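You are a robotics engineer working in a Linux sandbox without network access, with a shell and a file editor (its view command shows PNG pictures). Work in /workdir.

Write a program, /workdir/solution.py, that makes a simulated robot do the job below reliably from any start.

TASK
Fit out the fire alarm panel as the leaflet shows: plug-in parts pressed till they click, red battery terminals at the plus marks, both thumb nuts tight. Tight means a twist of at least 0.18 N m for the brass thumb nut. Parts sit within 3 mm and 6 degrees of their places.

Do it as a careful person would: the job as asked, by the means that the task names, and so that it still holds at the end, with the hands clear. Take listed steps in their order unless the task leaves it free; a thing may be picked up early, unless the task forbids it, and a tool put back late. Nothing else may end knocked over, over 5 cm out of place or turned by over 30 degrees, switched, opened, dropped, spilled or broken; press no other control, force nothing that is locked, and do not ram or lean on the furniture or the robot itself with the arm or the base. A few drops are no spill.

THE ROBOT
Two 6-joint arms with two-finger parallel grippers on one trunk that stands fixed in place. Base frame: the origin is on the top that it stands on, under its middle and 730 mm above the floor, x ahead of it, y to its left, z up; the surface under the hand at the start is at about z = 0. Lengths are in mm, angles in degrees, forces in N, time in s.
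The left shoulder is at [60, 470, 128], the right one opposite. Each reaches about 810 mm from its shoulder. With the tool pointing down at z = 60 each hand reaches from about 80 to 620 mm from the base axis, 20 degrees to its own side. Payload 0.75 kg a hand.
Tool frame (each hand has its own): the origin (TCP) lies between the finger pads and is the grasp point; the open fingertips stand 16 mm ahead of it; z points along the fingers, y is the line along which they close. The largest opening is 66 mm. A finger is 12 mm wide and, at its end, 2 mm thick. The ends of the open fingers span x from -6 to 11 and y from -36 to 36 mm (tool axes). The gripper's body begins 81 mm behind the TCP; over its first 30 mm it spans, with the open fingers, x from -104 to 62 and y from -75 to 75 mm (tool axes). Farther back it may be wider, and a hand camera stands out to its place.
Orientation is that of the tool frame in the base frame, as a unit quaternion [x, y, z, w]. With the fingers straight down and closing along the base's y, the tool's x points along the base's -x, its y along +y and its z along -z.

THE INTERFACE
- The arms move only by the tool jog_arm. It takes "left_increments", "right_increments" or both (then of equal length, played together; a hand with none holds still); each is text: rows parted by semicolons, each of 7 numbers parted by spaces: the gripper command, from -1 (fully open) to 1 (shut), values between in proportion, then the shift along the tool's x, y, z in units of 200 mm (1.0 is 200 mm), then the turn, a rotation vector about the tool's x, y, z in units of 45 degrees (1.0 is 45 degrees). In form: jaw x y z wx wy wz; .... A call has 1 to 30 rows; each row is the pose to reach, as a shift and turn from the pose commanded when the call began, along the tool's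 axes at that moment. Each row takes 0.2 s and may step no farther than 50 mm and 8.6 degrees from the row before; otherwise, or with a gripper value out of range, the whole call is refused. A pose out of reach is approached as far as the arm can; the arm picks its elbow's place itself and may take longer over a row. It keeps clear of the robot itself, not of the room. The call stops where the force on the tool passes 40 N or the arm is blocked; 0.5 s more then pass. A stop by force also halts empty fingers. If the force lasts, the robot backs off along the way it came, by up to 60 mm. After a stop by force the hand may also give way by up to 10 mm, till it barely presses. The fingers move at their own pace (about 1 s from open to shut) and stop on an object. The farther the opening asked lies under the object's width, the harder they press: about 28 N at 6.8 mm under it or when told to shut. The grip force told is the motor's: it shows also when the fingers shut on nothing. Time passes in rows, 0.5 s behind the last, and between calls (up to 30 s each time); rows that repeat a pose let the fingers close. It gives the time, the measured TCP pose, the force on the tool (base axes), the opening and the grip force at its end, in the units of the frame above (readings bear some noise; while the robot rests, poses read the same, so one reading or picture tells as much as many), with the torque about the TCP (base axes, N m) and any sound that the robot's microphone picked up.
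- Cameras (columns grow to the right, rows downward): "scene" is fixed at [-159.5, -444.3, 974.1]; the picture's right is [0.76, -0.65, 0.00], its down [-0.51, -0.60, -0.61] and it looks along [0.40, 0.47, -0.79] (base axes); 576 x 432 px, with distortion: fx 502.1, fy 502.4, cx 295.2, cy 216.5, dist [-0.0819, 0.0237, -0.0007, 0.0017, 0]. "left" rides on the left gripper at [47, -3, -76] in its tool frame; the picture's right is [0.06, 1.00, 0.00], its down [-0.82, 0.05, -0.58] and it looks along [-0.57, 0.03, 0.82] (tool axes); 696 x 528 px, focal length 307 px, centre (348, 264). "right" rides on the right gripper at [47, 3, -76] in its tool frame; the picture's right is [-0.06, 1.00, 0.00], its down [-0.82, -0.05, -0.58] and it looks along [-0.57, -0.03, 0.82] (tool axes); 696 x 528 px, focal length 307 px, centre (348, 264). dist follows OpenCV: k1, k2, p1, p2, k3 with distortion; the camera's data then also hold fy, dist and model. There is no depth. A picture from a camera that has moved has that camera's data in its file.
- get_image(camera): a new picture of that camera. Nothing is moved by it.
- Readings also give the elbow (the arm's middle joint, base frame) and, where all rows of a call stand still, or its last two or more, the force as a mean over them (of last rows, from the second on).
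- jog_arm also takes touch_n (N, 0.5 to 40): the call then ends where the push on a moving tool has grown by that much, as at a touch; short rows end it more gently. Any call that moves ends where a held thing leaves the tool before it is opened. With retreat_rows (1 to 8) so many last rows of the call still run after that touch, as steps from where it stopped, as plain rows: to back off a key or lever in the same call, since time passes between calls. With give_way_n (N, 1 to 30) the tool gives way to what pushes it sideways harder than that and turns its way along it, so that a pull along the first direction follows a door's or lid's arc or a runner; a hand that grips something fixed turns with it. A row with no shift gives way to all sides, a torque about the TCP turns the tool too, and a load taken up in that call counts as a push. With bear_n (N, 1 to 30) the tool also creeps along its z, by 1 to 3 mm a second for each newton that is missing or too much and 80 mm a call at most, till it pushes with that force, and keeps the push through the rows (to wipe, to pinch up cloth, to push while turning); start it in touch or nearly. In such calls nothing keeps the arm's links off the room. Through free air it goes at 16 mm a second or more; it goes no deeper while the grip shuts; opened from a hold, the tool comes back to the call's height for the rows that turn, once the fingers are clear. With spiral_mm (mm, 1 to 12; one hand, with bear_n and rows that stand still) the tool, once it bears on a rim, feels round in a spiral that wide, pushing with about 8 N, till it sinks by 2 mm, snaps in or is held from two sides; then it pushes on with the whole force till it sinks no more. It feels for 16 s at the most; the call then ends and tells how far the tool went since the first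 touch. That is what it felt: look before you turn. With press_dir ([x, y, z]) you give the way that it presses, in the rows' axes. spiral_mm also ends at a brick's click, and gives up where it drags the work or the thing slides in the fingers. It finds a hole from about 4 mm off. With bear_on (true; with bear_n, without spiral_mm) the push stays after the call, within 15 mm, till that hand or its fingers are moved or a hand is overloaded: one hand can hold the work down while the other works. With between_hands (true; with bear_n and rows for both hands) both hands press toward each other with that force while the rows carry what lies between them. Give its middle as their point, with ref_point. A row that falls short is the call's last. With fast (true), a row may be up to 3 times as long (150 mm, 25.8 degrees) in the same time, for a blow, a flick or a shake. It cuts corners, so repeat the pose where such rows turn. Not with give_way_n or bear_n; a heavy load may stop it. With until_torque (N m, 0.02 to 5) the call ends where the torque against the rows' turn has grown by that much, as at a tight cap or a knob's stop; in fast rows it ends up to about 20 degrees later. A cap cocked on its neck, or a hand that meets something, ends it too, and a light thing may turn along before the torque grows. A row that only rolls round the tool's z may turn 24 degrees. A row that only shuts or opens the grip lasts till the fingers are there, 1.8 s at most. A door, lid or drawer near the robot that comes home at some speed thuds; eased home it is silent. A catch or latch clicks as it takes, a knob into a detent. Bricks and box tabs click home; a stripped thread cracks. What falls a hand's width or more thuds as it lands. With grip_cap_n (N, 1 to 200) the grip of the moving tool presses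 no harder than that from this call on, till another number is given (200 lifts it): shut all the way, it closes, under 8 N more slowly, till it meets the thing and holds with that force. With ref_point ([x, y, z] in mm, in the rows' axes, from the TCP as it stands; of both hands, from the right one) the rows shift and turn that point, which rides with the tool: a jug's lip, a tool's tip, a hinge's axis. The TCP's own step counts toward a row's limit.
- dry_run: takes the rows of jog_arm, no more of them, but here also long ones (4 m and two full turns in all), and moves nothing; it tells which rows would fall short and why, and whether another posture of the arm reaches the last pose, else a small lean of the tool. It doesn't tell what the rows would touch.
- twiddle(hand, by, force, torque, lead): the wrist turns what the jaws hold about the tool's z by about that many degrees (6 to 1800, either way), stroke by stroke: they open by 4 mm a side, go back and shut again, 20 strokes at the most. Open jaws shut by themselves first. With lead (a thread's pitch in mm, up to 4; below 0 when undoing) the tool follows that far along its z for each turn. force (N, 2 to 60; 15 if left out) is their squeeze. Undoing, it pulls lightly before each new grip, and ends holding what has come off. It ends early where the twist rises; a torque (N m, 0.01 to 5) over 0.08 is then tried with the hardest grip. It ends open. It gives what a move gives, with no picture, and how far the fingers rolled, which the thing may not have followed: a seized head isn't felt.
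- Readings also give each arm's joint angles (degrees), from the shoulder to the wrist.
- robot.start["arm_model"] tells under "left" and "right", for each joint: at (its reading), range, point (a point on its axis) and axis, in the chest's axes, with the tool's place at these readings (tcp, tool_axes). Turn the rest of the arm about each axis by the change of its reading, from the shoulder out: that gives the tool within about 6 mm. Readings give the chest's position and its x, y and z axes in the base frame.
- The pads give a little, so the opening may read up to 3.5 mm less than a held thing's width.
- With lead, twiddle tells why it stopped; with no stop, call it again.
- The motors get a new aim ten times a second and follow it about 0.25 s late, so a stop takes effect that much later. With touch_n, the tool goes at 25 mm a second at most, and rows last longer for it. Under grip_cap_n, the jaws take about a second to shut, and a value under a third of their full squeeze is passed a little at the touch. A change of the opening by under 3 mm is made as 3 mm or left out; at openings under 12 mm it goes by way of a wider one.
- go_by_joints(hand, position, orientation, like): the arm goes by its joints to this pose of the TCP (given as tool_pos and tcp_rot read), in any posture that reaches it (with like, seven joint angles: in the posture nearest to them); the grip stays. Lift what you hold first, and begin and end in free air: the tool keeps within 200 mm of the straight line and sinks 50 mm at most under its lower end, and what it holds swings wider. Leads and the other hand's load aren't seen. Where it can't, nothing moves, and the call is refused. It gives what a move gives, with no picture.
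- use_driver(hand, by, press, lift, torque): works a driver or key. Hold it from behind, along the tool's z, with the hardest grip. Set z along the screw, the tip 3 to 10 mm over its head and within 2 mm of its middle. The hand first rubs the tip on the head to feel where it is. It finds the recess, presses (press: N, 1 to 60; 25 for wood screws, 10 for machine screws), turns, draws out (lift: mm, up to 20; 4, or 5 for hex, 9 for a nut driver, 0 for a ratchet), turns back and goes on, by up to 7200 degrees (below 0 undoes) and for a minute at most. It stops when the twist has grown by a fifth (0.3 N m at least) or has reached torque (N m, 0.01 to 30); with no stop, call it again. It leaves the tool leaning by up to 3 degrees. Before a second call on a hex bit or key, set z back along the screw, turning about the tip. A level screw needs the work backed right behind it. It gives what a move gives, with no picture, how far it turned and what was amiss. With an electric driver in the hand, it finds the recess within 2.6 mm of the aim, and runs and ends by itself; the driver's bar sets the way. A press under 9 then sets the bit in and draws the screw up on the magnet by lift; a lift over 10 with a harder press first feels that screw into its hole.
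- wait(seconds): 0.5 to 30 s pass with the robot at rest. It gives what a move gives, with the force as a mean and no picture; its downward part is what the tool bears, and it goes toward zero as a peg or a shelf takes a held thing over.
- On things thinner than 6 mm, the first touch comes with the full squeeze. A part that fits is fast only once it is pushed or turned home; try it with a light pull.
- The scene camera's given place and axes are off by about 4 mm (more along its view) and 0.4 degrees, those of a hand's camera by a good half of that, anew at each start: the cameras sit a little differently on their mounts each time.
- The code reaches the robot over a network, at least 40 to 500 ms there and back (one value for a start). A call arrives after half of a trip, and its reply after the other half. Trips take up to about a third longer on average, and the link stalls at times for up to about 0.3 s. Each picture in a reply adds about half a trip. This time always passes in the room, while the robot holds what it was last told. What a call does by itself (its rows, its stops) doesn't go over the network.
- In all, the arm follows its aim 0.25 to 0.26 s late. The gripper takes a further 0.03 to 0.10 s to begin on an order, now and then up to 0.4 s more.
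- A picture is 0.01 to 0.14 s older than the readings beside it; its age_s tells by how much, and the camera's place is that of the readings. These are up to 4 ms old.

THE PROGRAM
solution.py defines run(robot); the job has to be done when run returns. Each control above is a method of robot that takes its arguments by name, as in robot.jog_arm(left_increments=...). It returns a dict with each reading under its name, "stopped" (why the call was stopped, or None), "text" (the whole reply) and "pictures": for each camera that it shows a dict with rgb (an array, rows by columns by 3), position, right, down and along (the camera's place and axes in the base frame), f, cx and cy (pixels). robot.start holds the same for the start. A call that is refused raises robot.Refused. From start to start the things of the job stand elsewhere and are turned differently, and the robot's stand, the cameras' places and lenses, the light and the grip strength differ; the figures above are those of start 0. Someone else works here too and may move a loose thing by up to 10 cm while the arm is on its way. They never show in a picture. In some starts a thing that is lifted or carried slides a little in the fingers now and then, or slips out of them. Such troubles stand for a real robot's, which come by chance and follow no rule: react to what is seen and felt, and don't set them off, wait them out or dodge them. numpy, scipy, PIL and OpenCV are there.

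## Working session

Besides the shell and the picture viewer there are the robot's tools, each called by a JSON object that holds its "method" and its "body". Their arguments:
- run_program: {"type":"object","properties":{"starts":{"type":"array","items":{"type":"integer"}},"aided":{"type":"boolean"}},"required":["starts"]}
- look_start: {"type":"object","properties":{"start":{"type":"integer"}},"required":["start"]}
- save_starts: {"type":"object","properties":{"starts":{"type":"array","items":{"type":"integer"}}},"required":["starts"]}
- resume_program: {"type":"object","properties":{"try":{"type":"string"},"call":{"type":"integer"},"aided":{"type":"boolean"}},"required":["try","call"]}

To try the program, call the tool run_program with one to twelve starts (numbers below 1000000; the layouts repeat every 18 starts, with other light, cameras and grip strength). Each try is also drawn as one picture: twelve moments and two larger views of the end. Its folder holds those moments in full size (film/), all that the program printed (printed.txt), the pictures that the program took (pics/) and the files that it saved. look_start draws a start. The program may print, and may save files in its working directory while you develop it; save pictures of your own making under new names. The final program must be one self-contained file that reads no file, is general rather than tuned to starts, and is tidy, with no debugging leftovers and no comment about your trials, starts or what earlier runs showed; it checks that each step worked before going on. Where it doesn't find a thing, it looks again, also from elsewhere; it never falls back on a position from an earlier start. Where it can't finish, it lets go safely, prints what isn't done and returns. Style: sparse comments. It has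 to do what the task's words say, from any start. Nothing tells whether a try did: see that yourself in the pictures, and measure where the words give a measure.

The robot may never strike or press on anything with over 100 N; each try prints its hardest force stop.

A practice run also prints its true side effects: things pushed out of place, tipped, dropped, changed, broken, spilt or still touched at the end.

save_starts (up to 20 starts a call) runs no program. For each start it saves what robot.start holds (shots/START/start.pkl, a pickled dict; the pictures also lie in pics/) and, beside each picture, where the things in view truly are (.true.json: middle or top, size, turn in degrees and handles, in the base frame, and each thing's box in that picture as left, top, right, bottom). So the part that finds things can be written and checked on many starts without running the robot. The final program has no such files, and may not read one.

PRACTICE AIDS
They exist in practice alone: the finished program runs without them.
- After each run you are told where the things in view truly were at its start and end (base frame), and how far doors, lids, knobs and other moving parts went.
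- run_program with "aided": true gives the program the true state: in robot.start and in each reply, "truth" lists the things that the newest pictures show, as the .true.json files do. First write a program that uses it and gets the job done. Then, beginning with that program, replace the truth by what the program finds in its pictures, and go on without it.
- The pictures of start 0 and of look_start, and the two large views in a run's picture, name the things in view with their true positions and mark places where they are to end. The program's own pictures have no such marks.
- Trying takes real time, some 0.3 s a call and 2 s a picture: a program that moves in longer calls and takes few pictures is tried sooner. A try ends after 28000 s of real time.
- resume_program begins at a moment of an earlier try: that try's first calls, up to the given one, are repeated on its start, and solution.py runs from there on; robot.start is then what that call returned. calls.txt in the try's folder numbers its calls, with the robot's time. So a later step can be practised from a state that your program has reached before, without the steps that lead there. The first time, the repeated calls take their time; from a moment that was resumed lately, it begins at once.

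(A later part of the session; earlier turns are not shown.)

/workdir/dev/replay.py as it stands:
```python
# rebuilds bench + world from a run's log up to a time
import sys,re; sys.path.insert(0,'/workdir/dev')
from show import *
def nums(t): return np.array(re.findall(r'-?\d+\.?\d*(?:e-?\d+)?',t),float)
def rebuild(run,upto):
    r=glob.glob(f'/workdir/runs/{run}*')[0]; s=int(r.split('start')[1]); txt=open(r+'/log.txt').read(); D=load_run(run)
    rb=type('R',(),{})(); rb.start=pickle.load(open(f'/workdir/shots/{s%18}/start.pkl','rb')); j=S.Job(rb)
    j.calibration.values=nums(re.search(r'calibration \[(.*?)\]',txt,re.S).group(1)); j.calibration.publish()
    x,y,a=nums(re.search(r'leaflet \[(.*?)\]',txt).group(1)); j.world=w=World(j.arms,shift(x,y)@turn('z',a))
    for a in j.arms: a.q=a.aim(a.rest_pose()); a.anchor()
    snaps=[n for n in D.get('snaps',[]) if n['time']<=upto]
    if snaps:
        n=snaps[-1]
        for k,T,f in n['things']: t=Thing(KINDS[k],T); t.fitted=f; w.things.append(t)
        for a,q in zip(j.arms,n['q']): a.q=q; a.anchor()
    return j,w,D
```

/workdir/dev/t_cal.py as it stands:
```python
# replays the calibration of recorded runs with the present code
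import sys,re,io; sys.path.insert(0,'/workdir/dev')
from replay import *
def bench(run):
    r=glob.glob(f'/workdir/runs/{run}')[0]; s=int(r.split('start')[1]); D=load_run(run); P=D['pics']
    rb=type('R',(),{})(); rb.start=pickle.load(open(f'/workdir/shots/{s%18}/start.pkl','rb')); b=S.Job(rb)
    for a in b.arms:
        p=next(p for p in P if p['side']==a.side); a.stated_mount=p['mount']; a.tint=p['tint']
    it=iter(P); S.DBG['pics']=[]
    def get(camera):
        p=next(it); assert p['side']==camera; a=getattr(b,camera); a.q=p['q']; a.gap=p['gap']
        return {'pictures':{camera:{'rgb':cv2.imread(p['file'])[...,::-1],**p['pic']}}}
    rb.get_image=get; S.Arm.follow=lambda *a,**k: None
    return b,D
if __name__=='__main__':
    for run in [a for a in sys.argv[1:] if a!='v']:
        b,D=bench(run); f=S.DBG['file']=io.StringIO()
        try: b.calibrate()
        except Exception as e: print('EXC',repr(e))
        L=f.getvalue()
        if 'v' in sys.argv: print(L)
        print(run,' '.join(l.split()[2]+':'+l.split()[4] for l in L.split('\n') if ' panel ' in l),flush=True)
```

{"method": "run_program", "body": {"starts": [1818,1819,1820,1821,1822,1823,1824,1825,1826,1827,1828,1829]}}

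```text
start 1818: the program ran to its end; ended at 1577 s after 770 calls; force stops 0; side effects: none; picture: runs/017_start1818/film.png
truly, at the start (base frame, mm): standby battery middle [426.0, -213.0, 29.0], turned -86.0 degrees; standby battery middle [438.0, -320.0, 29.0], turned 113.0 degrees; red clamp bar middle [335.0, -272.0, 5.0], turned -78.0 degrees; red zone module middle [250.0, 251.0, 9.0], turned -86.0 degrees; green terminal plug middle [123.0, 151.0, 8.0], turned -147.0 degrees; yellow zone module middle [202.0, 421.0, 9.0], turned 10.0 degrees; green terminal plug middle [225.0, 95.0, 8.0], turned 14.0 degrees; green zone module middle [424.0, 292.0, 9.0], turned 109.0 degrees; green terminal plug middle [182.0, 168.0, 8.0], turned 94.0 degrees; blue zone module middle [361.0, 490.0, 9.0], turned 147.0 degrees; green terminal plug middle [201.0, 50.0, 8.0], turned -13.0 degrees; orange fuse middle [492.0, 273.0, 6.0], turned -148.0 degrees; brown fuse middle [333.0, 308.0, 6.0], turned 118.0 degrees; white relay middle [288.0, 320.0, 11.0], turned 90.0 degrees; white relay middle [582.0, 315.0, 11.0], turned -14.0 degrees; black buzzer middle [244.0, 181.0, 11.0], turned -77.0 degrees
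truly, at the end (base frame, mm): standby battery middle [390.0, -29.0, 33.0], turned -90.0 degrees; standby battery middle [391.0, -74.0, 32.0], turned -90.0 degrees; red clamp bar middle [389.0, -53.0, 61.0], turned -90.0 degrees; red zone module middle [445.0, 182.0, 30.0], turned -90.0 degrees; green terminal plug middle [388.0, 182.0, 21.0], turned -91.0 degrees; yellow zone module middle [445.0, 142.0, 30.0], turned -90.0 degrees; green terminal plug middle [388.0, 62.0, 21.0], turned -90.0 degrees; green zone module middle [445.0, 102.0, 30.0], turned 90.0 degrees; green terminal plug middle [388.0, 142.0, 21.0], turned 89.0 degrees; blue zone module middle [445.0, 62.0, 30.0], turned -89.0 degrees; green terminal plug middle [388.0, 102.0, 21.0], turned 90.0 degrees; purple fuse middle [332.0, 180.0, 26.0], turned -90.0 degrees; orange fuse middle [332.0, 152.0, 26.0], turned 90.0 degrees; brown fuse middle [332.0, 124.0, 26.0], turned 91.0 degrees; white relay middle [332.0, 37.0, 28.0], turned 90.0 degrees; white relay middle [332.0, 78.0, 28.0], turned 90.0 degrees
Trying again because the terminal plug is not where it was.
Thumb nut tightened with 0.28 N m.
Thumb nut tightened with 0.32 N m.
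Thumb nut tightened with 0.27 N m.
The panel is fitted out.
time 1577

start 1819: the program ran to its end; ended at 1860 s after 786 calls; force stops 0; side effects: none; picture: runs/017_start1819/film.png
truly, at the start (base frame, mm): standby battery middle [441.0, -256.0, 29.0], turned 136.0 degrees; standby battery middle [270.0, -269.0, 29.0], turned 30.0 degrees; red clamp bar middle [355.0, -316.0, 5.0], turned 99.0 degrees; red zone module middle [506.0, 342.0, 9.0], turned 133.0 degrees; green terminal plug middle [258.0, 201.0, 8.0], turned -83.0 degrees; yellow zone module middle [438.0, 247.0, 9.0], turned -121.0 degrees; green terminal plug middle [251.0, 75.0, 8.0], turned -121.0 degrees; green zone module middle [179.0, 335.0, 9.0], turned -172.0 degrees; blue zone module middle [186.0, 181.0, 9.0], turned -57.0 degrees; green terminal plug middle [209.0, -56.0, 8.0], turned 30.0 degrees; orange fuse middle [275.0, 334.0, 6.0], turned 114.0 degrees; brown fuse middle [259.0, 397.0, 6.0], turned 9.0 degrees; white relay middle [533.0, 270.0, 11.0], turned 35.0 degrees; white relay middle [322.0, 227.0, 11.0], turned -36.0 degrees; black buzzer middle [487.0, 182.0, 11.0], turned -36.0 degrees; clear fuse cover middle [105.0, -148.0, 15.0], turned 109.0 degrees
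truly, at the end (base frame, mm): standby battery middle [389.0, -81.0, 33.0], turned -90.0 degrees; standby battery middle [389.0, -124.0, 32.0], turned -90.0 degrees; red clamp bar middle [390.0, -102.0, 61.0], turned 89.0 degrees; red zone module middle [445.0, 132.0, 30.0], turned 90.0 degrees; green terminal plug middle [388.0, 52.0, 21.0], turned -89.0 degrees; yellow zone module middle [445.0, 92.0, 30.0], turned 90.0 degrees; green terminal plug middle [388.0, 12.0, 21.0], turned 88.0 degrees; green zone module middle [445.0, 52.0, 30.0], turned -89.0 degrees; green terminal plug middle [388.0, 132.0, 21.0], turned 90.0 degrees; blue zone module middle [445.0, 12.0, 30.0], turned 90.0 degrees; green terminal plug middle [388.0, 92.0, 21.0], turned -90.0 degrees; purple fuse middle [332.0, 130.0, 26.0], turned 91.0 degrees; orange fuse middle [332.0, 102.0, 26.0], turned 90.0 degrees; brown fuse middle [332.0, 74.0, 26.0], turned -90.0 degrees; white relay middle [332.0, 28.0, 28.0], turned 90.0 degrees; white relay middle [332.0, -13.0, 28.0], turned 90.0 degrees
Trying again because the left arm was stopped in row 6 (left hand): the held thing left the tool; the commanded pose is now the measured one.
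Trying again because the left arm was stopped in row 1 (left hand): the held thing left the tool; the commanded pose is now the measured one.
Trying again because the red zone module is not where it was.
Thumb nut tightened with 0.28 N m.
Thumb nut tightened with 0.31 N m.
Thumb nut tightened with 0.28 N m.
The panel is fitted out.
time 1860

start 1820: the program ran to its end; ended at 2025 s after 861 calls; force stops 0; side effects: none; picture: runs/017_start1820/film.png
truly, at the start (base frame, mm): standby battery middle [448.0, -240.0, 29.0], turned -176.0 degrees; standby battery middle [545.0, -307.0, 29.0], turned 49.0 degrees; red clamp bar middle [378.0, -338.0, 5.0], turned 85.0 degrees; red zone module middle [158.0, 26.0, 9.0], turned -82.0 degrees; green terminal plug middle [242.0, 144.0, 11.0], turned -105.0 degrees; yellow zone module middle [222.0, 207.0, 9.0], turned -112.0 degrees; green terminal plug middle [223.0, 50.0, 8.0], turned 140.0 degrees; green zone module middle [498.0, 363.0, 9.0], turned 0.0 degrees; green terminal plug middle [212.0, -35.0, 8.0], turned 175.0 degrees; blue zone module middle [240.0, 388.0, 9.0], turned -36.0 degrees; green terminal plug middle [230.0, -84.0, 8.0], turned 120.0 degrees; purple fuse middle [331.0, 259.0, 6.0], turned 69.0 degrees; orange fuse middle [416.0, 256.0, 6.0], turned -173.0 degrees; brown fuse middle [384.0, 363.0, 6.0], turned -105.0 degrees; white relay middle [480.0, 281.0, 11.0], turned 85.0 degrees; white relay middle [183.0, 311.0, 11.0], turned 94.0 degrees
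truly, at the end (base frame, mm): standby battery middle [390.0, -80.0, 33.0], turned -91.0 degrees; standby battery middle [389.0, -126.0, 32.0], turned -90.0 degrees; red clamp bar middle [391.0, -103.0, 61.0], turned 90.0 degrees; red zone module middle [445.0, 132.0, 30.0], turned 90.0 degrees; green terminal plug middle [388.0, 12.0, 21.0], turned -90.0 degrees; yellow zone module middle [445.0, 92.0, 30.0], turned -90.0 degrees; green terminal plug middle [388.0, 52.0, 21.0], turned 90.0 degrees; green zone module middle [445.0, 52.0, 30.0], turned 90.0 degrees; green terminal plug middle [388.0, 92.0, 21.0], turned 90.0 degrees; blue zone module middle [445.0, 12.0, 30.0], turned 90.0 degrees; green terminal plug middle [388.0, 132.0, 21.0], turned -90.0 degrees; purple fuse middle [332.0, 130.0, 26.0], turned 90.0 degrees; orange fuse middle [332.0, 102.0, 26.0], turned -90.0 degrees; brown fuse middle [332.0, 74.0, 26.0], turned 90.0 degrees; white relay middle [332.0, -13.0, 28.0], turned 90.0 degrees; white relay middle [332.0, 28.0, 28.0], turned 90.0 degrees
Trying again because the purple fuse does not go into its place.
Trying again because the purple fuse is not where it was.
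Trying again because the left arm was stopped in row 6 (left hand): the held thing left the tool; the commanded pose is now the measured one.
Thumb nut tightened with 0.27 N m.
Thumb nut tightened with 0.31 N m.
Thumb nut tightened with 0.28 N m.
The panel is fitted out.
time 2025

start 1821: the program ran to its end; ended at 2137 s after 932 calls; force stops 0; side effects: none; picture: runs/017_start1821/film.png
truly, at the start (base frame, mm): standby battery middle [406.0, -231.0, 29.0], turned -134.0 degrees; standby battery middle [537.0, -284.0, 29.0], turned -154.0 degrees; red clamp bar middle [214.0, -263.0, 5.0], turned -86.0 degrees; red zone module middle [399.0, 232.0, 9.0], turned -146.0 degrees; green terminal plug middle [129.0, 191.0, 8.0], turned -15.0 degrees; yellow zone module middle [484.0, 274.0, 9.0], turned -149.0 degrees; green terminal plug middle [219.0, 29.0, 8.0], turned 145.0 degrees; green zone module middle [397.0, 449.0, 9.0], turned 161.0 degrees; green terminal plug middle [263.0, 31.0, 8.0], turned -146.0 degrees; blue zone module middle [211.0, 232.0, 9.0], turned -65.0 degrees; green terminal plug middle [203.0, -79.0, 8.0], turned -95.0 degrees; purple fuse middle [574.0, 344.0, 6.0], turned 37.0 degrees; orange fuse middle [462.0, 347.0, 6.0], turned 132.0 degrees; brown fuse middle [296.0, 363.0, 6.0], turned -61.0 degrees; white relay middle [318.0, 293.0, 11.0], turned -165.0 degrees; white relay middle [204.0, 315.0, 11.0], turned -84.0 degrees
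truly, at the end (base frame, mm): standby battery middle [389.0, -80.0, 33.0], turned -90.0 degrees; standby battery middle [390.0, -125.0, 32.0], turned -91.0 degrees; red clamp bar middle [391.0, -102.0, 61.0], turned -90.0 degrees; red zone module middle [445.0, 132.0, 30.0], turned 90.0 degrees; green terminal plug middle [388.0, 132.0, 21.0], turned -90.0 degrees; yellow zone module middle [445.0, 92.0, 30.0], turned 90.0 degrees; green terminal plug middle [388.0, 12.0, 21.0], turned -91.0 degrees; green zone module middle [445.0, 52.0, 30.0], turned -89.0 degrees; green terminal plug middle [388.0, 52.0, 21.0], turned -90.0 degrees; blue zone module middle [445.0, 12.0, 30.0], turned -90.0 degrees; green terminal plug middle [388.0, 92.0, 21.0], turned -89.0 degrees; purple fuse middle [332.0, 130.0, 26.0], turned 90.0 degrees; orange fuse middle [332.0, 102.0, 26.0], turned 90.0 degrees; brown fuse middle [332.0, 74.0, 26.0], turned -90.0 degrees; white relay middle [332.0, -13.0, 28.0], turned -91.0 degrees; white relay middle [332.0, 28.0, 28.0], turned -90.0 degrees
Trying again because there is no room for the fingers at the green zone module.
Trying again because there is no room for the fingers at the yellow zone module.
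Trying again because there is no room for the fingers at the yellow zone module.
Trying again because there is no room for the fingers at the yellow zone module.
Trying again because there is no room for the fingers at the yellow zone module.
Trying again because there is no room for the fingers at the yellow zone module.
Trying again because there is no room for the fingers at the yellow zone module.
Trying again because there is no room for the fingers at the yellow zone module.
Trying again because there is no room for the fingers at the yellow zone module.
Trying again because the right arm was stopped in row 5 (right hand): the held thing left the tool; the commanded pose is now the measured one.
Thumb nut tightened with 0.30 N m.
Thumb nut tightened with 0.32 N m.
Thumb nut tightened with 0.32 N m.
The panel is fitted out.
time 2137

start 1822: the program ran to its end; ended at 1957 s after 843 calls; force stops 0; side effects: none; picture: runs/017_start1822/film.png
truly, at the start (base frame, mm): standby battery middle [418.0, -212.0, 29.0], turned -60.0 degrees; standby battery middle [405.0, -281.0, 29.0], turned -84.0 degrees; red clamp bar middle [321.0, -277.0, 5.0], turned -89.0 degrees; red zone module middle [330.0, 350.0, 9.0], turned -140.0 degrees; green terminal plug middle [129.0, 42.0, 8.0], turned 6.0 degrees; yellow zone module middle [213.0, 441.0, 9.0], turned 135.0 degrees; green terminal plug middle [79.0, 45.0, 8.0], turned 95.0 degrees; green zone module middle [230.0, 218.0, 9.0], turned 121.0 degrees; green terminal plug middle [233.0, 150.0, 8.0], turned -164.0 degrees; blue zone module middle [427.0, 339.0, 9.0], turned -3.0 degrees; green terminal plug middle [153.0, -32.0, 8.0], turned 3.0 degrees; purple fuse middle [329.0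, 272.0, 6.0], turned -29.0 degrees; orange fuse middle [257.0, 316.0, 6.0], turned -127.0 degrees; brown fuse middle [490.0, 384.0, 6.0], turned 141.0 degrees; white relay middle [454.0, 248.0, 11.0], turned 111.0 degrees; white relay middle [250.0, -22.0, 11.0], turned -128.0 degrees
truly, at the end (base frame, mm): standby battery middle [390.0, -80.0, 33.0], turned -90.0 degrees; standby battery middle [391.0, -125.0, 32.0], turned -90.0 degrees; red clamp bar middle [390.0, -102.0, 61.0], turned -90.0 degrees; red zone module middle [445.0, 132.0, 30.0], turned -90.0 degrees; yellow zone module middle [445.0, 92.0, 30.0], turned -90.0 degrees; green terminal plug middle [388.0, 132.0, 21.0], turned -90.0 degrees; green zone module middle [445.0, 52.0, 30.0], turned 90.0 degrees; blue zone module middle [445.0, 12.0, 30.0], turned 91.0 degrees; purple fuse middle [332.0, 130.0, 26.0], turned 90.0 degrees; brown fuse middle [332.0, 74.0, 26.0], turned 90.0 degrees; white relay middle [332.0, 28.0, 28.0], turned 90.0 degrees; white relay middle [332.0, -13.0, 28.0], turned -89.0 degrees; black buzzer middle [402.0, -20.0, 23.0], turned 152.0 degrees; clear fuse cover middle [332.0, 102.0, 25.0], turned -90.0 degrees; brass thumb nut middle [390.0, -50.0, 75.0], turned -145.0 degrees; brass thumb nut middle [390.0, -155.0, 75.0], turned 53.0 degrees
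Trying again because the battery is not where it was.
Trying again because the thumb nut is not where it was.
Thumb nut tightened with 0.27 N m.
Thumb nut tightened with 0.35 N m.
Thumb nut tightened with 0.31 N m.
The panel is fitted out.
time 1956

start 1823: the program ran to its end; ended at 1910 s after 859 calls; force stops 0; side effects: none; picture: runs/017_start1823/film.png
truly, at the start (base frame, mm): standby battery middle [393.0, -219.0, 29.0], turned -88.0 degrees; standby battery middle [373.0, -315.0, 29.0], turned 141.0 degrees; red clamp bar middle [562.0, -330.0, 5.0], turned 8.0 degrees; red zone module middle [185.0, 348.0, 9.0], turned -83.0 degrees; green terminal plug middle [259.0, 132.0, 8.0], turned -9.0 degrees; yellow zone module middle [410.0, 258.0, 9.0], turned 172.0 degrees; green terminal plug middle [210.0, 104.0, 8.0], turned -8.0 degrees; green zone module middle [294.0, 255.0, 9.0], turned -93.0 degrees; green terminal plug middle [245.0, -122.0, 8.0], turned -14.0 degrees; blue zone module middle [98.0, 94.0, 9.0], turned 99.0 degrees; green terminal plug middle [173.0, -4.0, 8.0], turned 140.0 degrees; purple fuse middle [381.0, 384.0, 6.0], turned 37.0 degrees; orange fuse middle [103.0, 252.0, 6.0], turned 107.0 degrees; brown fuse middle [517.0, 258.0, 6.0], turned -146.0 degrees; white relay middle [457.0, 333.0, 11.0], turned -103.0 degrees; white relay middle [513.0, -75.0, 11.0], turned 98.0 degrees
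truly, at the end (base frame, mm): standby battery middle [390.0, -80.0, 33.0], turned -90.0 degrees; standby battery middle [390.0, -125.0, 32.0], turned -90.0 degrees; red clamp bar middle [390.0, -103.0, 61.0], turned 89.0 degrees; red zone module middle [445.0, 132.0, 30.0], turned -89.0 degrees; green terminal plug middle [388.0, 12.0, 21.0], turned 90.0 degrees; yellow zone module middle [445.0, 92.0, 30.0], turned 89.0 degrees; green terminal plug middle [388.0, 52.0, 21.0], turned -90.0 degrees; green zone module middle [445.0, 52.0, 30.0], turned -90.0 degrees; green terminal plug middle [388.0, 92.0, 21.0], turned 90.0 degrees; blue zone module middle [445.0, 12.0, 30.0], turned 90.0 degrees; green terminal plug middle [388.0, 132.0, 21.0], turned -90.0 degrees; purple fuse middle [332.0, 130.0, 26.0], turned 90.0 degrees; orange fuse middle [332.0, 102.0, 26.0], turned 90.0 degrees; brown fuse middle [332.0, 74.0, 26.0], turned 90.0 degrees; white relay middle [332.0, 28.0, 28.0], turned -90.0 degrees; white relay middle [332.0, -13.0, 28.0], turned 90.0 degrees
Trying again because the terminal plug is not where it was.
Thumb nut tightened with 0.28 N m.
Thumb nut tightened with 0.30 N m.
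Thumb nut tightened with 0.32 N m.
The panel is fitted out.
time 1910

start 1824: the program ran to its end; ended at 2194 s after 942 calls; force stops 0; side effects: none; picture: runs/017_start1824/film.png
truly, at the start (base frame, mm): standby battery middle [371.0, -93.0, 29.0], turned -78.0 degrees; standby battery middle [357.0, -200.0, 29.0], turned 146.0 degrees; red clamp bar middle [97.0, -137.0, 5.0], turned -53.0 degrees; red zone module middle [440.0, 444.0, 9.0], turned 146.0 degrees; green terminal plug middle [83.0, 136.0, 8.0], turned -95.0 degrees; yellow zone module middle [330.0, 413.0, 9.0], turned -147.0 degrees; green zone module middle [489.0, 455.0, 9.0], turned -177.0 degrees; green terminal plug middle [175.0, 43.0, 8.0], turned -44.0 degrees; blue zone module middle [57.0, 312.0, 9.0], turned -18.0 degrees; green terminal plug middle [137.0, 93.0, 8.0], turned 165.0 degrees; purple fuse middle [242.0, 519.0, 6.0], turned -106.0 degrees; orange fuse middle [248.0, 383.0, 6.0], turned -177.0 degrees; brown fuse middle [155.0, 359.0, 6.0], turned 41.0 degrees; white relay middle [306.0, 570.0, 11.0], turned 113.0 degrees; white relay middle [254.0, 439.0, 11.0], turned 134.0 degrees; black buzzer middle [462.0, 230.0, 11.0], turned 1.0 degrees
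truly, at the end (base frame, mm): standby battery middle [340.0, 69.0, 33.0], turned -90.0 degrees; standby battery middle [340.0, 25.0, 32.0], turned -90.0 degrees; red clamp bar middle [341.0, 48.0, 61.0], turned -90.0 degrees; green terminal plug middle [338.0, 242.0, 21.0], turned -90.0 degrees; green terminal plug middle [338.0, 162.0, 21.0], turned 90.0 degrees; green terminal plug middle [338.0, 282.0, 21.0], turned 91.0 degrees; blue zone module middle [395.0, 162.0, 30.0], turned 90.0 degrees; green terminal plug middle [338.0, 202.0, 21.0], turned 90.0 degrees; purple fuse middle [282.0, 280.0, 26.0], turned 91.0 degrees; orange fuse middle [282.0, 252.0, 26.0], turned -90.0 degrees; brown fuse middle [282.0, 224.0, 26.0], turned -90.0 degrees; white relay middle [282.0, 178.0, 28.0], turned -90.0 degrees; white relay middle [282.0, 137.0, 28.0], turned -90.0 degrees; black buzzer middle [352.0, 130.0, 23.0], turned 52.0 degrees; clear fuse cover middle [282.0, 252.0, 25.0], turned 90.0 degrees; brass thumb nut middle [340.0, 100.0, 75.0], turned -6.0 degrees
Trying again because the hand does not get to the brown fuse.
Trying again because the hand does not get to the brown fuse.
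Trying again because the green zone module does not go into its place.
Trying again because the yellow zone module is not where it was.
Thumb nut tightened with 0.30 N m.
Thumb nut tightened with 0.30 N m.
Thumb nut tightened with 0.30 N m.
The panel is fitted out.
time 2194

start 1825: the program ran to its end; ended at 1869 s after 883 calls; force stops 0; side effects: none; picture: runs/017_start1825/film.png
truly, at the start (base frame, mm): standby battery middle [345.0, -257.0, 29.0], turned -174.0 degrees; standby battery middle [508.0, -326.0, 29.0], turned -92.0 degrees; red clamp bar middle [278.0, -286.0, 5.0], turned -103.0 degrees; red zone module middle [380.0, 278.0, 9.0], turned 69.0 degrees; green terminal plug middle [182.0, 60.0, 8.0], turned -103.0 degrees; yellow zone module middle [533.0, 244.0, 9.0], turned -166.0 degrees; green terminal plug middle [256.0, 91.0, 8.0], turned 8.0 degrees; green zone module middle [397.0, 409.0, 9.0], turned 171.0 degrees; green terminal plug middle [175.0, -54.0, 8.0], turned -88.0 degrees; blue zone module middle [183.0, 221.0, 9.0], turned 37.0 degrees; green terminal plug middle [276.0, -55.0, 11.0], turned -92.0 degrees; purple fuse middle [313.0, 193.0, 6.0], turned 6.0 degrees; orange fuse middle [118.0, 153.0, 6.0], turned 65.0 degrees; brown fuse middle [525.0, 362.0, 6.0], turned 141.0 degrees; white relay middle [126.0, 101.0, 11.0], turned 7.0 degrees; white relay middle [186.0, 112.0, 11.0], turned -77.0 degrees
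truly, at the end (base frame, mm): standby battery middle [390.0, -80.0, 33.0], turned -90.0 degrees; standby battery middle [390.0, -125.0, 32.0], turned -90.0 degrees; red clamp bar middle [390.0, -103.0, 61.0], turned -90.0 degrees; red zone module middle [445.0, 132.0, 30.0], turned 90.0 degrees; green terminal plug middle [388.0, 92.0, 21.0], turned -89.0 degrees; yellow zone module middle [445.0, 92.0, 30.0], turned 90.0 degrees; green terminal plug middle [388.0, 52.0, 21.0], turned -90.0 degrees; green zone module middle [445.0, 52.0, 30.0], turned 90.0 degrees; green terminal plug middle [388.0, 132.0, 21.0], turned -90.0 degrees; blue zone module middle [445.0, 12.0, 30.0], turned 90.0 degrees; green terminal plug middle [388.0, 12.0, 21.0], turned -89.0 degrees; purple fuse middle [332.0, 130.0, 26.0], turned 91.0 degrees; orange fuse middle [332.0, 102.0, 26.0], turned 91.0 degrees; brown fuse middle [332.0, 74.0, 26.0], turned -89.0 degrees; white relay middle [332.0, 28.0, 28.0], turned 90.0 degrees; white relay middle [332.0, -13.0, 28.0], turned -90.0 degrees
Trying again because the brown fuse is not where it was.
Thumb nut tightened with 0.28 N m.
Thumb nut tightened with 0.30 N m.
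Thumb nut tightened with 0.28 N m.
Thumb nut tightened with 0.28 N m.
The panel is fitted out.
time 1869

start 1826: the program ran to its end; ended at 1521 s after 551 calls; force stops 0; side effects: none; picture: runs/017_start1826/film.png
truly, at the start (base frame, mm): standby battery middle [412.0, -268.0, 29.0], turned 26.0 degrees; standby battery middle [306.0, -355.0, 29.0], turned 6.0 degrees; red clamp bar middle [112.0, -175.0, 5.0], turned 67.0 degrees; red zone module middle [398.0, 316.0, 9.0], turned 105.0 degrees; green terminal plug middle [203.0, 128.0, 8.0], turned -2.0 degrees; yellow zone module middle [443.0, 226.0, 9.0], turned 88.0 degrees; green terminal plug middle [216.0, 42.0, 8.0], turned -94.0 degrees; green zone module middle [558.0, 288.0, 9.0], turned -171.0 degrees; green terminal plug middle [161.0, 107.0, 8.0], turned -107.0 degrees; blue zone module middle [231.0, 191.0, 9.0], turned -7.0 degrees; green terminal plug middle [152.0, -57.0, 8.0], turned -164.0 degrees; purple fuse middle [232.0, -55.0, 6.0], turned 43.0 degrees; orange fuse middle [351.0, 431.0, 6.0], turned -106.0 degrees; brown fuse middle [204.0, 366.0, 6.0], turned -102.0 degrees; white relay middle [483.0, 315.0, 11.0], turned -123.0 degrees; white relay middle [205.0, 310.0, 11.0], turned 3.0 degrees
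truly, at the end (base frame, mm): standby battery middle [412.0, -268.0, 29.0], turned 26.0 degrees; standby battery middle [306.0, -355.0, 29.0], turned 6.0 degrees; red clamp bar middle [112.0, -175.0, 5.0], turned 67.0 degrees; red zone module middle [398.0, 316.0, 9.0], turned 105.0 degrees; yellow zone module middle [443.0, 226.0, 9.0], turned 88.0 degrees; green zone module middle [558.0, 288.0, 9.0], turned -171.0 degrees; green terminal plug middle [388.0, 92.0, 21.0], turned -89.0 degrees; blue zone module middle [231.0, 191.0, 9.0], turned -7.0 degrees; green terminal plug middle [388.0, 132.0, 21.0], turned -90.0 degrees; purple fuse middle [332.0, 130.0, 26.0], turned 90.0 degrees; orange fuse middle [332.0, 102.0, 26.0], turned -90.0 degrees; white relay middle [498.0, 361.0, 11.0], turned -90.0 degrees; white relay middle [332.0, -13.0, 28.0], turned 89.0 degrees; clear fuse cover middle [224.0, -183.0, 15.0], turned -162.0 degrees; brass thumb nut middle [233.0, -107.0, 9.0], turned 177.0 degrees; scorched bulb middle [250.0, -460.0, 20.0], turned -90.0 degrees
Trying again because the left arm was stopped in row 1 (left hand): the held thing left the tool; the commanded pose is now the measured one.
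Trying again because the brown fuse is not where it was.
Trying again because the orange fuse is not where it was.
Trying again because the hand does not get to the buzzer.
Trying again because there is no room for the fingers at the relay.
Trying again because there is no room for the fingers at the relay.
Trying again because there is no room for the fingers at the relay.
Trying again because there is no room for the fingers at the relay.
Trying again because there is no room for the fingers at the relay.
Trying again because there is no room for the fingers at the relay.
Trying again because there is no room for the fingers at the relay.
Trying again because there is no room for the fingers at the relay.
Trying again because there is no room for the fingers at the relay.
Trying again because there is no room for the fingers at the relay.
Stopped because the relay could not be fitted. Not done: fit the relay; fit the blue zone module; fit the green zone module; fit the yellow zone module; fit the red zone module; fit the fuse cover; fit the battery; fit the battery; fit the clamp bar; fit the thumb nut; fit the thumb nut; tighten the thumb nuts.
time 1520

start 1827: the program ran to its end; ended at 1964 s after 914 calls; force stops 0; side effects: none; picture: runs/017_start1827/film.png
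truly, at the start (base frame, mm): standby battery middle [305.0, -285.0, 29.0], turned -176.0 degrees; standby battery middle [469.0, -235.0, 29.0], turned -30.0 degrees; red clamp bar middle [196.0, -290.0, 5.0], turned -25.0 degrees; red zone module middle [262.0, 354.0, 9.0], turned -41.0 degrees; green terminal plug middle [227.0, 95.0, 8.0], turned -128.0 degrees; yellow zone module middle [617.0, 412.0, 9.0], turned 136.0 degrees; green terminal plug middle [258.0, -16.0, 8.0], turned -131.0 degrees; green zone module middle [258.0, 210.0, 9.0], turned -103.0 degrees; green terminal plug middle [228.0, -89.0, 8.0], turned -171.0 degrees; blue zone module middle [62.0, 204.0, 9.0], turned -138.0 degrees; green terminal plug middle [176.0, 37.0, 8.0], turned 26.0 degrees; purple fuse middle [436.0, 196.0, 6.0], turned 93.0 degrees; brown fuse middle [152.0, 82.0, 6.0], turned 14.0 degrees; white relay middle [112.0, 131.0, 11.0], turned -93.0 degrees; white relay middle [450.0, 248.0, 11.0], turned -142.0 degrees; black buzzer middle [485.0, 316.0, 11.0], turned 158.0 degrees
truly, at the end (base frame, mm): standby battery middle [390.0, -124.0, 32.0], turned -90.0 degrees; standby battery middle [391.0, -80.0, 33.0], turned -90.0 degrees; red clamp bar middle [390.0, -102.0, 61.0], turned 90.0 degrees; red zone module middle [445.0, 132.0, 30.0], turned -90.0 degrees; green terminal plug middle [388.0, 52.0, 21.0], turned -89.0 degrees; yellow zone module middle [445.0, 92.0, 30.0], turned -90.0 degrees; green terminal plug middle [388.0, 12.0, 21.0], turned -90.0 degrees; green zone module middle [445.0, 52.0, 30.0], turned -90.0 degrees; green terminal plug middle [388.0, 132.0, 21.0], turned 90.0 degrees; blue zone module middle [445.0, 12.0, 30.0], turned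 90.0 degrees; green terminal plug middle [388.0, 92.0, 21.0], turned 90.0 degrees; purple fuse middle [332.0, 130.0, 26.0], turned 90.0 degrees; orange fuse middle [332.0, 102.0, 26.0], turned -89.0 degrees; brown fuse middle [332.0, 74.0, 26.0], turned 91.0 degrees; white relay middle [332.0, -13.0, 28.0], turned 90.0 degrees; white relay middle [332.0, 28.0, 28.0], turned 90.0 degrees
Trying again because the terminal plug is not where it was.
Trying again because the hand does not get to the yellow zone module.
Trying again because the hand does not get to the yellow zone module.
Trying again because the red zone module is not where it was.
Thumb nut tightened with 0.29 N m.
Thumb nut tightened with 0.34 N m.
Thumb nut tightened with 0.30 N m.
Thumb nut tightened with 0.32 N m.
The panel is fitted out.
time 1964

start 1828: the program ran to its end; ended at 2200 s after 889 calls; force stops 0; side effects: none; picture: runs/017_start1828/film.png
truly, at the start (base frame, mm): standby battery middle [392.0, -234.0, 29.0], turned -133.0 degrees; standby battery middle [372.0, -346.0, 29.0], turned -32.0 degrees; red clamp bar middle [276.0, -305.0, 5.0], turned 59.0 degrees; red zone module middle [553.0, 209.0, 9.0], turned -34.0 degrees; green terminal plug middle [261.0, 191.0, 8.0], turned 156.0 degrees; yellow zone module middle [240.0, 248.0, 9.0], turned -173.0 degrees; green terminal plug middle [258.0, 75.0, 8.0], turned 58.0 degrees; green zone module middle [153.0, 322.0, 9.0], turned -52.0 degrees; green terminal plug middle [248.0, -89.0, 8.0], turned 98.0 degrees; blue zone module middle [442.0, 408.0, 9.0], turned 99.0 degrees; green terminal plug middle [226.0, -13.0, 8.0], turned -34.0 degrees; purple fuse middle [349.0, 316.0, 6.0], turned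 140.0 degrees; orange fuse middle [490.0, 272.0, 6.0], turned 175.0 degrees; brown fuse middle [144.0, 167.0, 6.0], turned 163.0 degrees; white relay middle [97.0, 85.0, 11.0], turned -175.0 degrees; white relay middle [393.0, 251.0, 11.0], turned 89.0 degrees
truly, at the end (base frame, mm): standby battery middle [391.0, -80.0, 33.0], turned -90.0 degrees; standby battery middle [390.0, -124.0, 32.0], turned -90.0 degrees; red clamp bar middle [390.0, -103.0, 61.0], turned 89.0 degrees; red zone module middle [445.0, 132.0, 30.0], turned -90.0 degrees; green terminal plug middle [388.0, 92.0, 21.0], turned 90.0 degrees; yellow zone module middle [445.0, 92.0, 30.0], turned -90.0 degrees; green terminal plug middle [388.0, 52.0, 21.0], turned -90.0 degrees; green zone module middle [445.0, 52.0, 30.0], turned 90.0 degrees; green terminal plug middle [388.0, 132.0, 21.0], turned -90.0 degrees; blue zone module middle [445.0, 12.0, 30.0], turned -90.0 degrees; green terminal plug middle [388.0, 12.0, 21.0], turned -90.0 degrees; purple fuse middle [332.0, 130.0, 26.0], turned 90.0 degrees; orange fuse middle [332.0, 102.0, 26.0], turned 90.0 degrees; brown fuse middle [332.0, 74.0, 26.0], turned 91.0 degrees; white relay middle [332.0, -13.0, 28.0], turned -90.0 degrees; white relay middle [332.0, 28.0, 28.0], turned 91.0 degrees
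Trying again because the green zone module is not where it was.
Trying again because the left arm was stopped in row 22 (left hand): the held thing left the tool; the commanded pose is now the measured one.
Trying again because the hand does not get to the yellow zone module.
Trying again because the hand does not get to the yellow zone module.
Thumb nut tightened with 0.29 N m.
Thumb nut tightened with 0.37 N m.
Thumb nut tightened with 0.27 N m.
The panel is fitted out.
time 2200

start 1829: the program ran to its end; ended at 1747 s after 770 calls; force stops 0; side effects: none; picture: runs/017_start1829/film.png
truly, at the start (base frame, mm): standby battery middle [364.0, -213.0, 29.0], turned -86.0 degrees; standby battery middle [486.0, -274.0, 29.0], turned -124.0 degrees; red clamp bar middle [218.0, -252.0, 5.0], turned -2.0 degrees; red zone module middle [438.0, 290.0, 9.0], turned 19.0 degrees; green terminal plug middle [140.0, 129.0, 8.0], turned 49.0 degrees; yellow zone module middle [241.0, 199.0, 9.0], turned -83.0 degrees; green terminal plug middle [219.0, 77.0, 8.0], turned 87.0 degrees; green zone module middle [344.0, 453.0, 9.0], turned -164.0 degrees; green terminal plug middle [253.0, -21.0, 8.0], turned -141.0 degrees; blue zone module middle [325.0, 217.0, 9.0], turned -102.0 degrees; green terminal plug middle [132.0, -60.0, 8.0], turned 102.0 degrees; purple fuse middle [176.0, 78.0, 6.0], turned 100.0 degrees; orange fuse middle [462.0, 215.0, 6.0], turned 65.0 degrees; brown fuse middle [257.0, 262.0, 6.0], turned -88.0 degrees; white relay middle [586.0, 342.0, 11.0], turned 60.0 degrees; white relay middle [342.0, 339.0, 11.0], turned 105.0 degrees
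truly, at the end (base frame, mm): standby battery middle [391.0, -80.0, 33.0], turned -90.0 degrees; standby battery middle [391.0, -125.0, 32.0], turned -89.0 degrees; red clamp bar middle [390.0, -102.0, 61.0], turned 89.0 degrees; red zone module middle [445.0, 132.0, 30.0], turned 90.0 degrees; green terminal plug middle [388.0, 92.0, 21.0], turned -90.0 degrees; yellow zone module middle [445.0, 92.0, 30.0], turned -90.0 degrees; green terminal plug middle [388.0, 52.0, 21.0], turned 90.0 degrees; green zone module middle [445.0, 52.0, 30.0], turned -90.0 degrees; green terminal plug middle [388.0, 12.0, 21.0], turned -90.0 degrees; blue zone module middle [445.0, 12.0, 30.0], turned 90.0 degrees; green terminal plug middle [388.0, 132.0, 21.0], turned -90.0 degrees; purple fuse middle [332.0, 130.0, 26.0], turned -89.0 degrees; orange fuse middle [332.0, 102.0, 26.0], turned 91.0 degrees; brown fuse middle [332.0, 74.0, 26.0], turned -89.0 degrees; white relay middle [332.0, 28.0, 28.0], turned -90.0 degrees; white relay middle [332.0, -13.0, 28.0], turned 91.0 degrees
Thumb nut tightened with 0.34 N m.
Thumb nut tightened with 0.32 N m.
Thumb nut tightened with 0.34 N m.
The panel is fitted out.
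time 1747
```

```bash
cd /workdir && cp solution.py old/solution_017.py && cp -r src old/src_017
ls runs/017_start1818 runs/017_start1818/film; tail -30 runs/017_start1818/printed.txt | cut -c1-200; du -sh runs; df -h /workdir | tail -1
```

```text
runs/017_start1818:
calls.txt
dbg.pkl
film
film.png
log.txt
pics
printed.txt
solution.py

runs/017_start1818/film:
00_0s.png
01_39s.png
02_123s.png
03_177s.png
04_248s.png
05_354s.png
06_563s.png
07_775s.png
08_957s.png
09_1125s.png
10_1386s.png
11_1577s.png
Trying again because the terminal plug is not where it was.
Thumb nut tightened with 0.28 N m.
Thumb nut tightened with 0.32 N m.
Thumb nut tightened with 0.27 N m.
The panel is fitted out.
time 1577
3.1G	runs
/dev/vda        252G  4.6G   77G   6% /
```

View /workdir/runs/017_start1818/film.png

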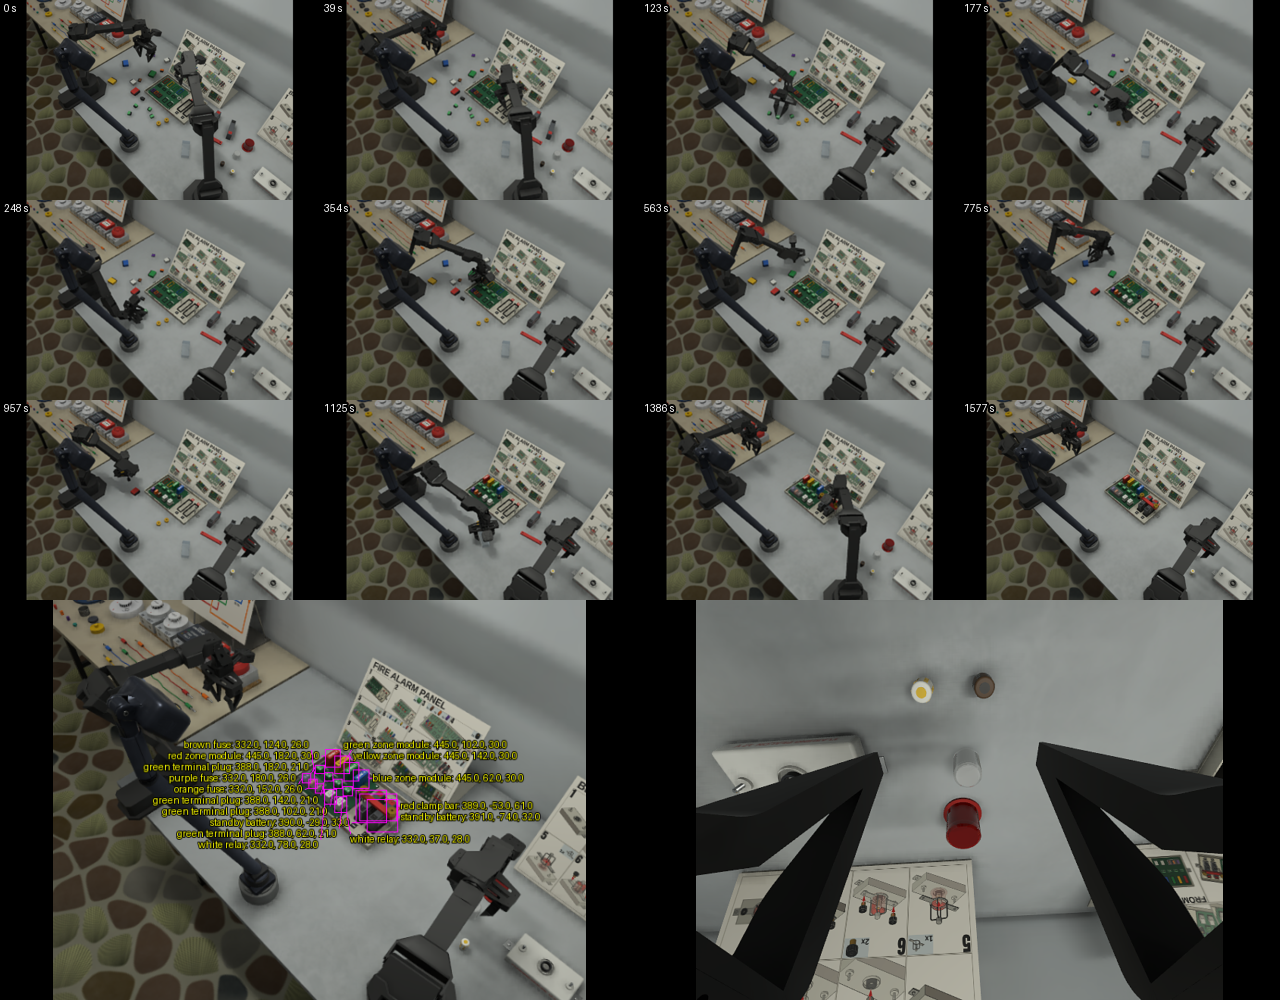

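```bash
cd /workdir && grep -v -E "STROKE|TEXT|settle|panel|regrip|rolled|press|way " runs/017_start1826/log.txt | sed -n '/PLAN relay/,$p' | cut -c1-220 | sed -n '14,50p'; echo; grep -v -E "STROKE|TEXT|settle|panel|regrip|rolled|press|way " runs/017_start1821/log.txt | grep -B3 -A1 "no room" | cut -c1-220 | head -50
```

```text
1287/455    hover 86 0.80 [ 0.08 -0.29  0.71 -0.07  0.06 -0.47]
1294/456    at grip [ 0.63 -0.14  0.56 -0.52 -0.28  0.04] [0.6  0.01 0.8 ]
1295/457    gap 19.8 21.0
1301/460    in hand 87 0.94 [-0.2  -0.12  0.57  0.09 -0.48 -0.24] 0.95
1306/462    above [-0.59  0.14  5.1   0.3   0.16  0.09] [ 0.8   0.41 -0.1 ]
1308/463    bears [-0.23 -0.47  2.41 -0.03  0.04  0.08] [-0.73  2.79  4.6 ] 
1325/464    SPIRAL [-0.11 -0.22  2.21 -0.61  0.23  0.25] [-0.69 -0.81 12.9 ] 
1337/471 PLAN relay left cost 1.4 28.0 42.0 [ 87.46 317.08  10.5 ] (0, 1, 0) -> [ 80. 389.   0.] False [ 6. 40. 78. 30. 86. 49.] [ 31.  39.  84. -45.  91. 132.]
1343/473    hover 88 0.78 [ 3.79 -0.95 -3.54  0.4  -0.24  0.75]
1343/473 TROUBLE there is no room for the fingers at the relay
1348/474 PLAN relay left cost 4.3 28.0 42.0 [ 91.06 316.26  10.5 ] (0, 1, 0) -> [105. 364.   0.] False [ 6. 41. 77. 30. 86. 49.] [ 35.  37.  90. -53.  80. 125.]
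1350/476    hover 89 0.88 [ 0.39 -0.1  -3.25  0.47 -0.3   0.06]
1350/476 TROUBLE there is no room for the fingers at the relay
1355/477 PLAN relay left cost 1.2 28.0 42.0 [ 91.44 316.18  10.5 ] (0, 1, 0) -> [ 98.84 347.09  10.5 ] False [20. 28. 90. -2. 64. 74.] [14. 28. 90. -2. 64. 81.]
1360/479    hover 90 0.88 [-0.19  0.6  -2.1  -0.08  0.23 -0.13]
1367/481    at grip [ 0.04  0.29  1.06 -0.03  0.24  0.19] [ 0.9  -0.09 -0.4 ]
1369/482    gap 26.8 28.0
1372/485    in hand 91 0.88 [ 0.74 -0.07  0.53 -0.15 -0.17  0.04] 0.93
1377/487    put [ 0.69 -2.25  0.47 -0.51 -0.19 -0.4 ] [0.8  0.51 1.1 ]
1381/490 PLAN relay left cost 1.1 28.0 42.0 [105.  364.   10.5] (0, 1, 0) -> [105. 364.   0.] False [-1. 38. 82. 33. 81. 52.] [ 35.  37.  90. -53.  80. 125.]
1385/492    hover 92 0.89 [ 0.65 -2.43 -3.69  0.51 -0.16 -0.35]
1385/492 TROUBLE there is no room for the fingers at the relay
1389/493 PLAN relay left cost 4.1 28.0 42.0 [105.76 361.53  10.5 ] (0, 1, 0) -> [105. 364.   0.] False [-1. 38. 82. 33. 81. 52.] [ 35.  37.  90. -53.  80. 125.]
1391/495    hover 93 0.85 [ 0.07 -0.02 -3.68  0.48 -0.24 -0.02]
1391/495 TROUBLE there is no room for the fingers at the relay
1395/496 PLAN relay left cost 1.0 28.0 42.0 [105.83 361.5   10.5 ] (0, 1, 0) -> [ 93.43 350.21  10.5 ] False [14. 28. 90. -2. 64. 81.] [14. 28. 90. -2. 64. 61.]
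1399/498    hover 94 0.92 [ 0.19  0.95 -2.31 -0.05  0.11 -0.37]
1406/500    at grip [-0.87  1.35  0.44 -0.18 -0.02  0.31] [1.   0.21 1.1 ]
1407/501    gap 26.8 28.0
1410/504    in hand 95 0.86 [ 0.79 -0.05  0.27 -0.18 -0.31  0.06] 0.91
1416/506    put [ 1.56  0.01 -0.55 -0.15 -0.36 -0.05] [-0.2 -0.2  1.5]
1420/509 PLAN relay left cost 1.1 28.0 42.0 [105.  364.   10.5] (0, 1, 0) -> [105. 364.   0.] False [ 1. 45. 68. 26. 95. 43.] [ 35.  37.  90. -53.  80. 125.]
1424/511    hover 96 0.86 [ 1.85 -0.62 -3.54  0.38 -0.26  0.07]
1424/511 TROUBLE there is no room for the fingers at the relay
1427/512 PLAN relay left cost 4.1 28.0 42.0 [106.84 363.39  10.5 ] (0, 1, 0) -> [105. 364.   0.] False [ 1. 46. 67. 26. 95. 43.] [ 35.  37.  90. -53.  80. 125.]
1430/514    hover 97 0.90 [-0.03 -0.12 -3.87  0.4  -0.32 -0.  ]
1430/514 TROUBLE there is no room for the fingers at the relay

1032/456    bears [ 0.29 -0.4   1.07 -0.1  -0.18  0.09] [-3.22  3.28  5.3 ] 
1042/463 PLAN green zone module left cost 1.2 46.0 60.0 [  5.5  449.69   9.  ] (0, 1, 0) -> [  5.5  449.69   0.  ] False [ 8. 34. 89. -6. 93. -8.] [ 29.  25. 112. -44.  78. 145.]
1051/466    hover 71 0.83 [-0.57 -0.06 -2.28  0.17  0.35 -0.13]
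1051/466 TROUBLE there is no room for the fingers at the green zone module
1056/467 PLAN green zone module left cost 4.2 46.0 60.0 [  4.91 449.58   9.  ] (0, 1, 0) -> [  4.91 449.58   0.  ] False [ 8. 34. 90. -6. 93. -8.] [ 29.  25. 113. -44.  78. 145.]
--
1177/506    SPIRAL [-0.73 -0.1   3.2   0.41 -0.02  0.75] [ 6.12 -3.86  3.9 ] 
1188/514 PLAN yellow zone module left cost 0.9 46.0 60.0 [ 92.44 274.07   9.  ] (0, 1, 0) -> [ 92.44 274.07   0.  ] False [13. 50. 59. 26. 99. 43.] [   5.   39.   86.   51.   80. -125.]
1195/516    hover 78 0.92 [-0.09 -0.26 -2.32  0.08 -0.29  0.38]
1195/516 TROUBLE there is no room for the fingers at the yellow zone module
1199/517 PLAN yellow zone module left cost 3.9 46.0 60.0 [ 92.27 273.92   9.  ] (0, 1, 0) -> [ 92.27 273.92   0.  ] False [13. 50. 59. 26. 99. 43.] [   5.   39.   86.   51.   80. -125.]
1202/519    hover 79 0.91 [ 0.14  0.05 -2.53  0.08 -0.24  0.01]
1202/519 TROUBLE there is no room for the fingers at the yellow zone module
1205/520 PLAN yellow zone module left cost 1.1 46.0 60.0 [ 92.41 273.97   9.  ] (0, 1, 0) -> [ 79.56 258.65   9.  ] False [24. 30. 87.  1. 63. 57.] [24. 30. 88.  1. 62. 76.]
--
1224/530    put [ 0.36 -0.1  -0.71  0.04 -0.43  0.18] [ 0.6 -0.3  0.6]
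1227/533 PLAN yellow zone module left cost 0.9 46.0 60.0 [ 92.41 273.97   9.  ] (0, 1, 0) -> [ 92.41 273.97   0.  ] False [10. 43. 73. 33. 86. 53.] [   5.   39.   86.   51.   80. -125.]
1230/535    hover 82 0.90 [ 0.05 -0.25 -2.39  0.23 -0.26  0.41]
1230/535 TROUBLE there is no room for the fingers at the yellow zone module
1233/536 PLAN yellow zone module left cost 3.9 46.0 60.0 [ 92.36 273.81   9.  ] (0, 1, 0) -> [ 92.36 273.81   0.  ] False [10. 43. 73. 33. 85. 53.] [   5.   39.   86.   51.   80. -125.]
1236/538    hover 83 0.91 [-0.18 -0.13 -2.58  0.31 -0.29  0.04]
1236/538 TROUBLE there is no room for the fingers at the yellow zone module
1238/539 PLAN yellow zone module left cost 1.1 46.0 60.0 [ 92.17 273.68   9.  ] (0, 1, 0) -> [ 85.33 254.89   9.  ] False [24. 29. 88.  1. 62. 76.] [24. 29. 88.  1. 62. 96.]
--
1257/548    put [ 0.52  0.31 -1.19 -0.12 -0.29 -0.12] [0.6 0.8 3.6]
1261/551 PLAN yellow zone module left cost 1.0 46.0 60.0 [ 92.17 273.68   9.  ] (0, 1, 0) -> [ 92.17 273.68   0.  ] False [ 8. 35. 88. 40. 71. 62.] [   5.   39.   86.   51.   80. -125.]
1264/553    hover 86 0.92 [ 0.16  0.23 -2.33  0.42 -0.1  -0.01]
1264/553 TROUBLE there is no room for the fingers at the yellow zone module
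1267/554 PLAN yellow zone module left cost 4.0 46.0 60.0 [ 92.33 273.91   9.  ] (0, 1, 0) -> [ 92.33 273.91   0.  ] False [ 8. 35. 87. 40. 71. 62.] [   5.   39.   86.   51.   80. -125.]
1269/556    hover 87 0.91 [ 0.2  -0.22 -2.58  0.36 -0.14 -0.03]
1269/556 TROUBLE there is no room for the fingers at the yellow zone module
1272/557 PLAN yellow zone module left cost 1.1 46.0 60.0 [ 92.54 273.69   9.  ] (0, 1, 0) -> [ 92.54 253.69   9.  ] False [ 25.  29.  88.   1.  62. -84.] [ 25.  29.  88.   1.  62. -64.]
--
1298/568    put [ 0.26 -0.81 -1.02 -0.08 -0.68 -0.13] [0.6 0.2 1.4]
1302/571 PLAN yellow zone module left cost 1.0 46.0 60.0 [ 92.54 273.69   9.  ] (0, 1, 0) -> [ 92.54 273.69   0.  ] False [  8.  28. 101.  48.  55.  70.] [   5.   39.   86.   51.   80. -125.]
1312/574    hover 90 0.85 [-1.13 -1.12 -2.53  0.16  0.04  0.24]
1312/574 TROUBLE there is no room for the fingers at the yellow zone module
1315/575 PLAN yellow zone module left cost 4.0 46.0 60.0 [ 91.32 272.57   9.  ] (0, 1, 0) -> [ 91.32 272.57   0.  ] False [  8.  28. 101.  49.  55.  70.] [   5.   38.   86.   51.   79. -125.]
1317/577    hover 91 0.86 [ 0.29 -0.21 -2.61  0.04  0.08 -0.03]
1317/577 TROUBLE there is no room for the fingers at the yellow zone module
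1320/578 PLAN yellow zone module left cost 1.1 46.0 60.0 [ 91.62 272.36   9.  ] (0, 1, 0) -> [ 98.46 253.56   9.  ] False [ 25.  29.  88.   1.  62. -63.] [ 25.  29.  88.   1.  62. -43.]
```

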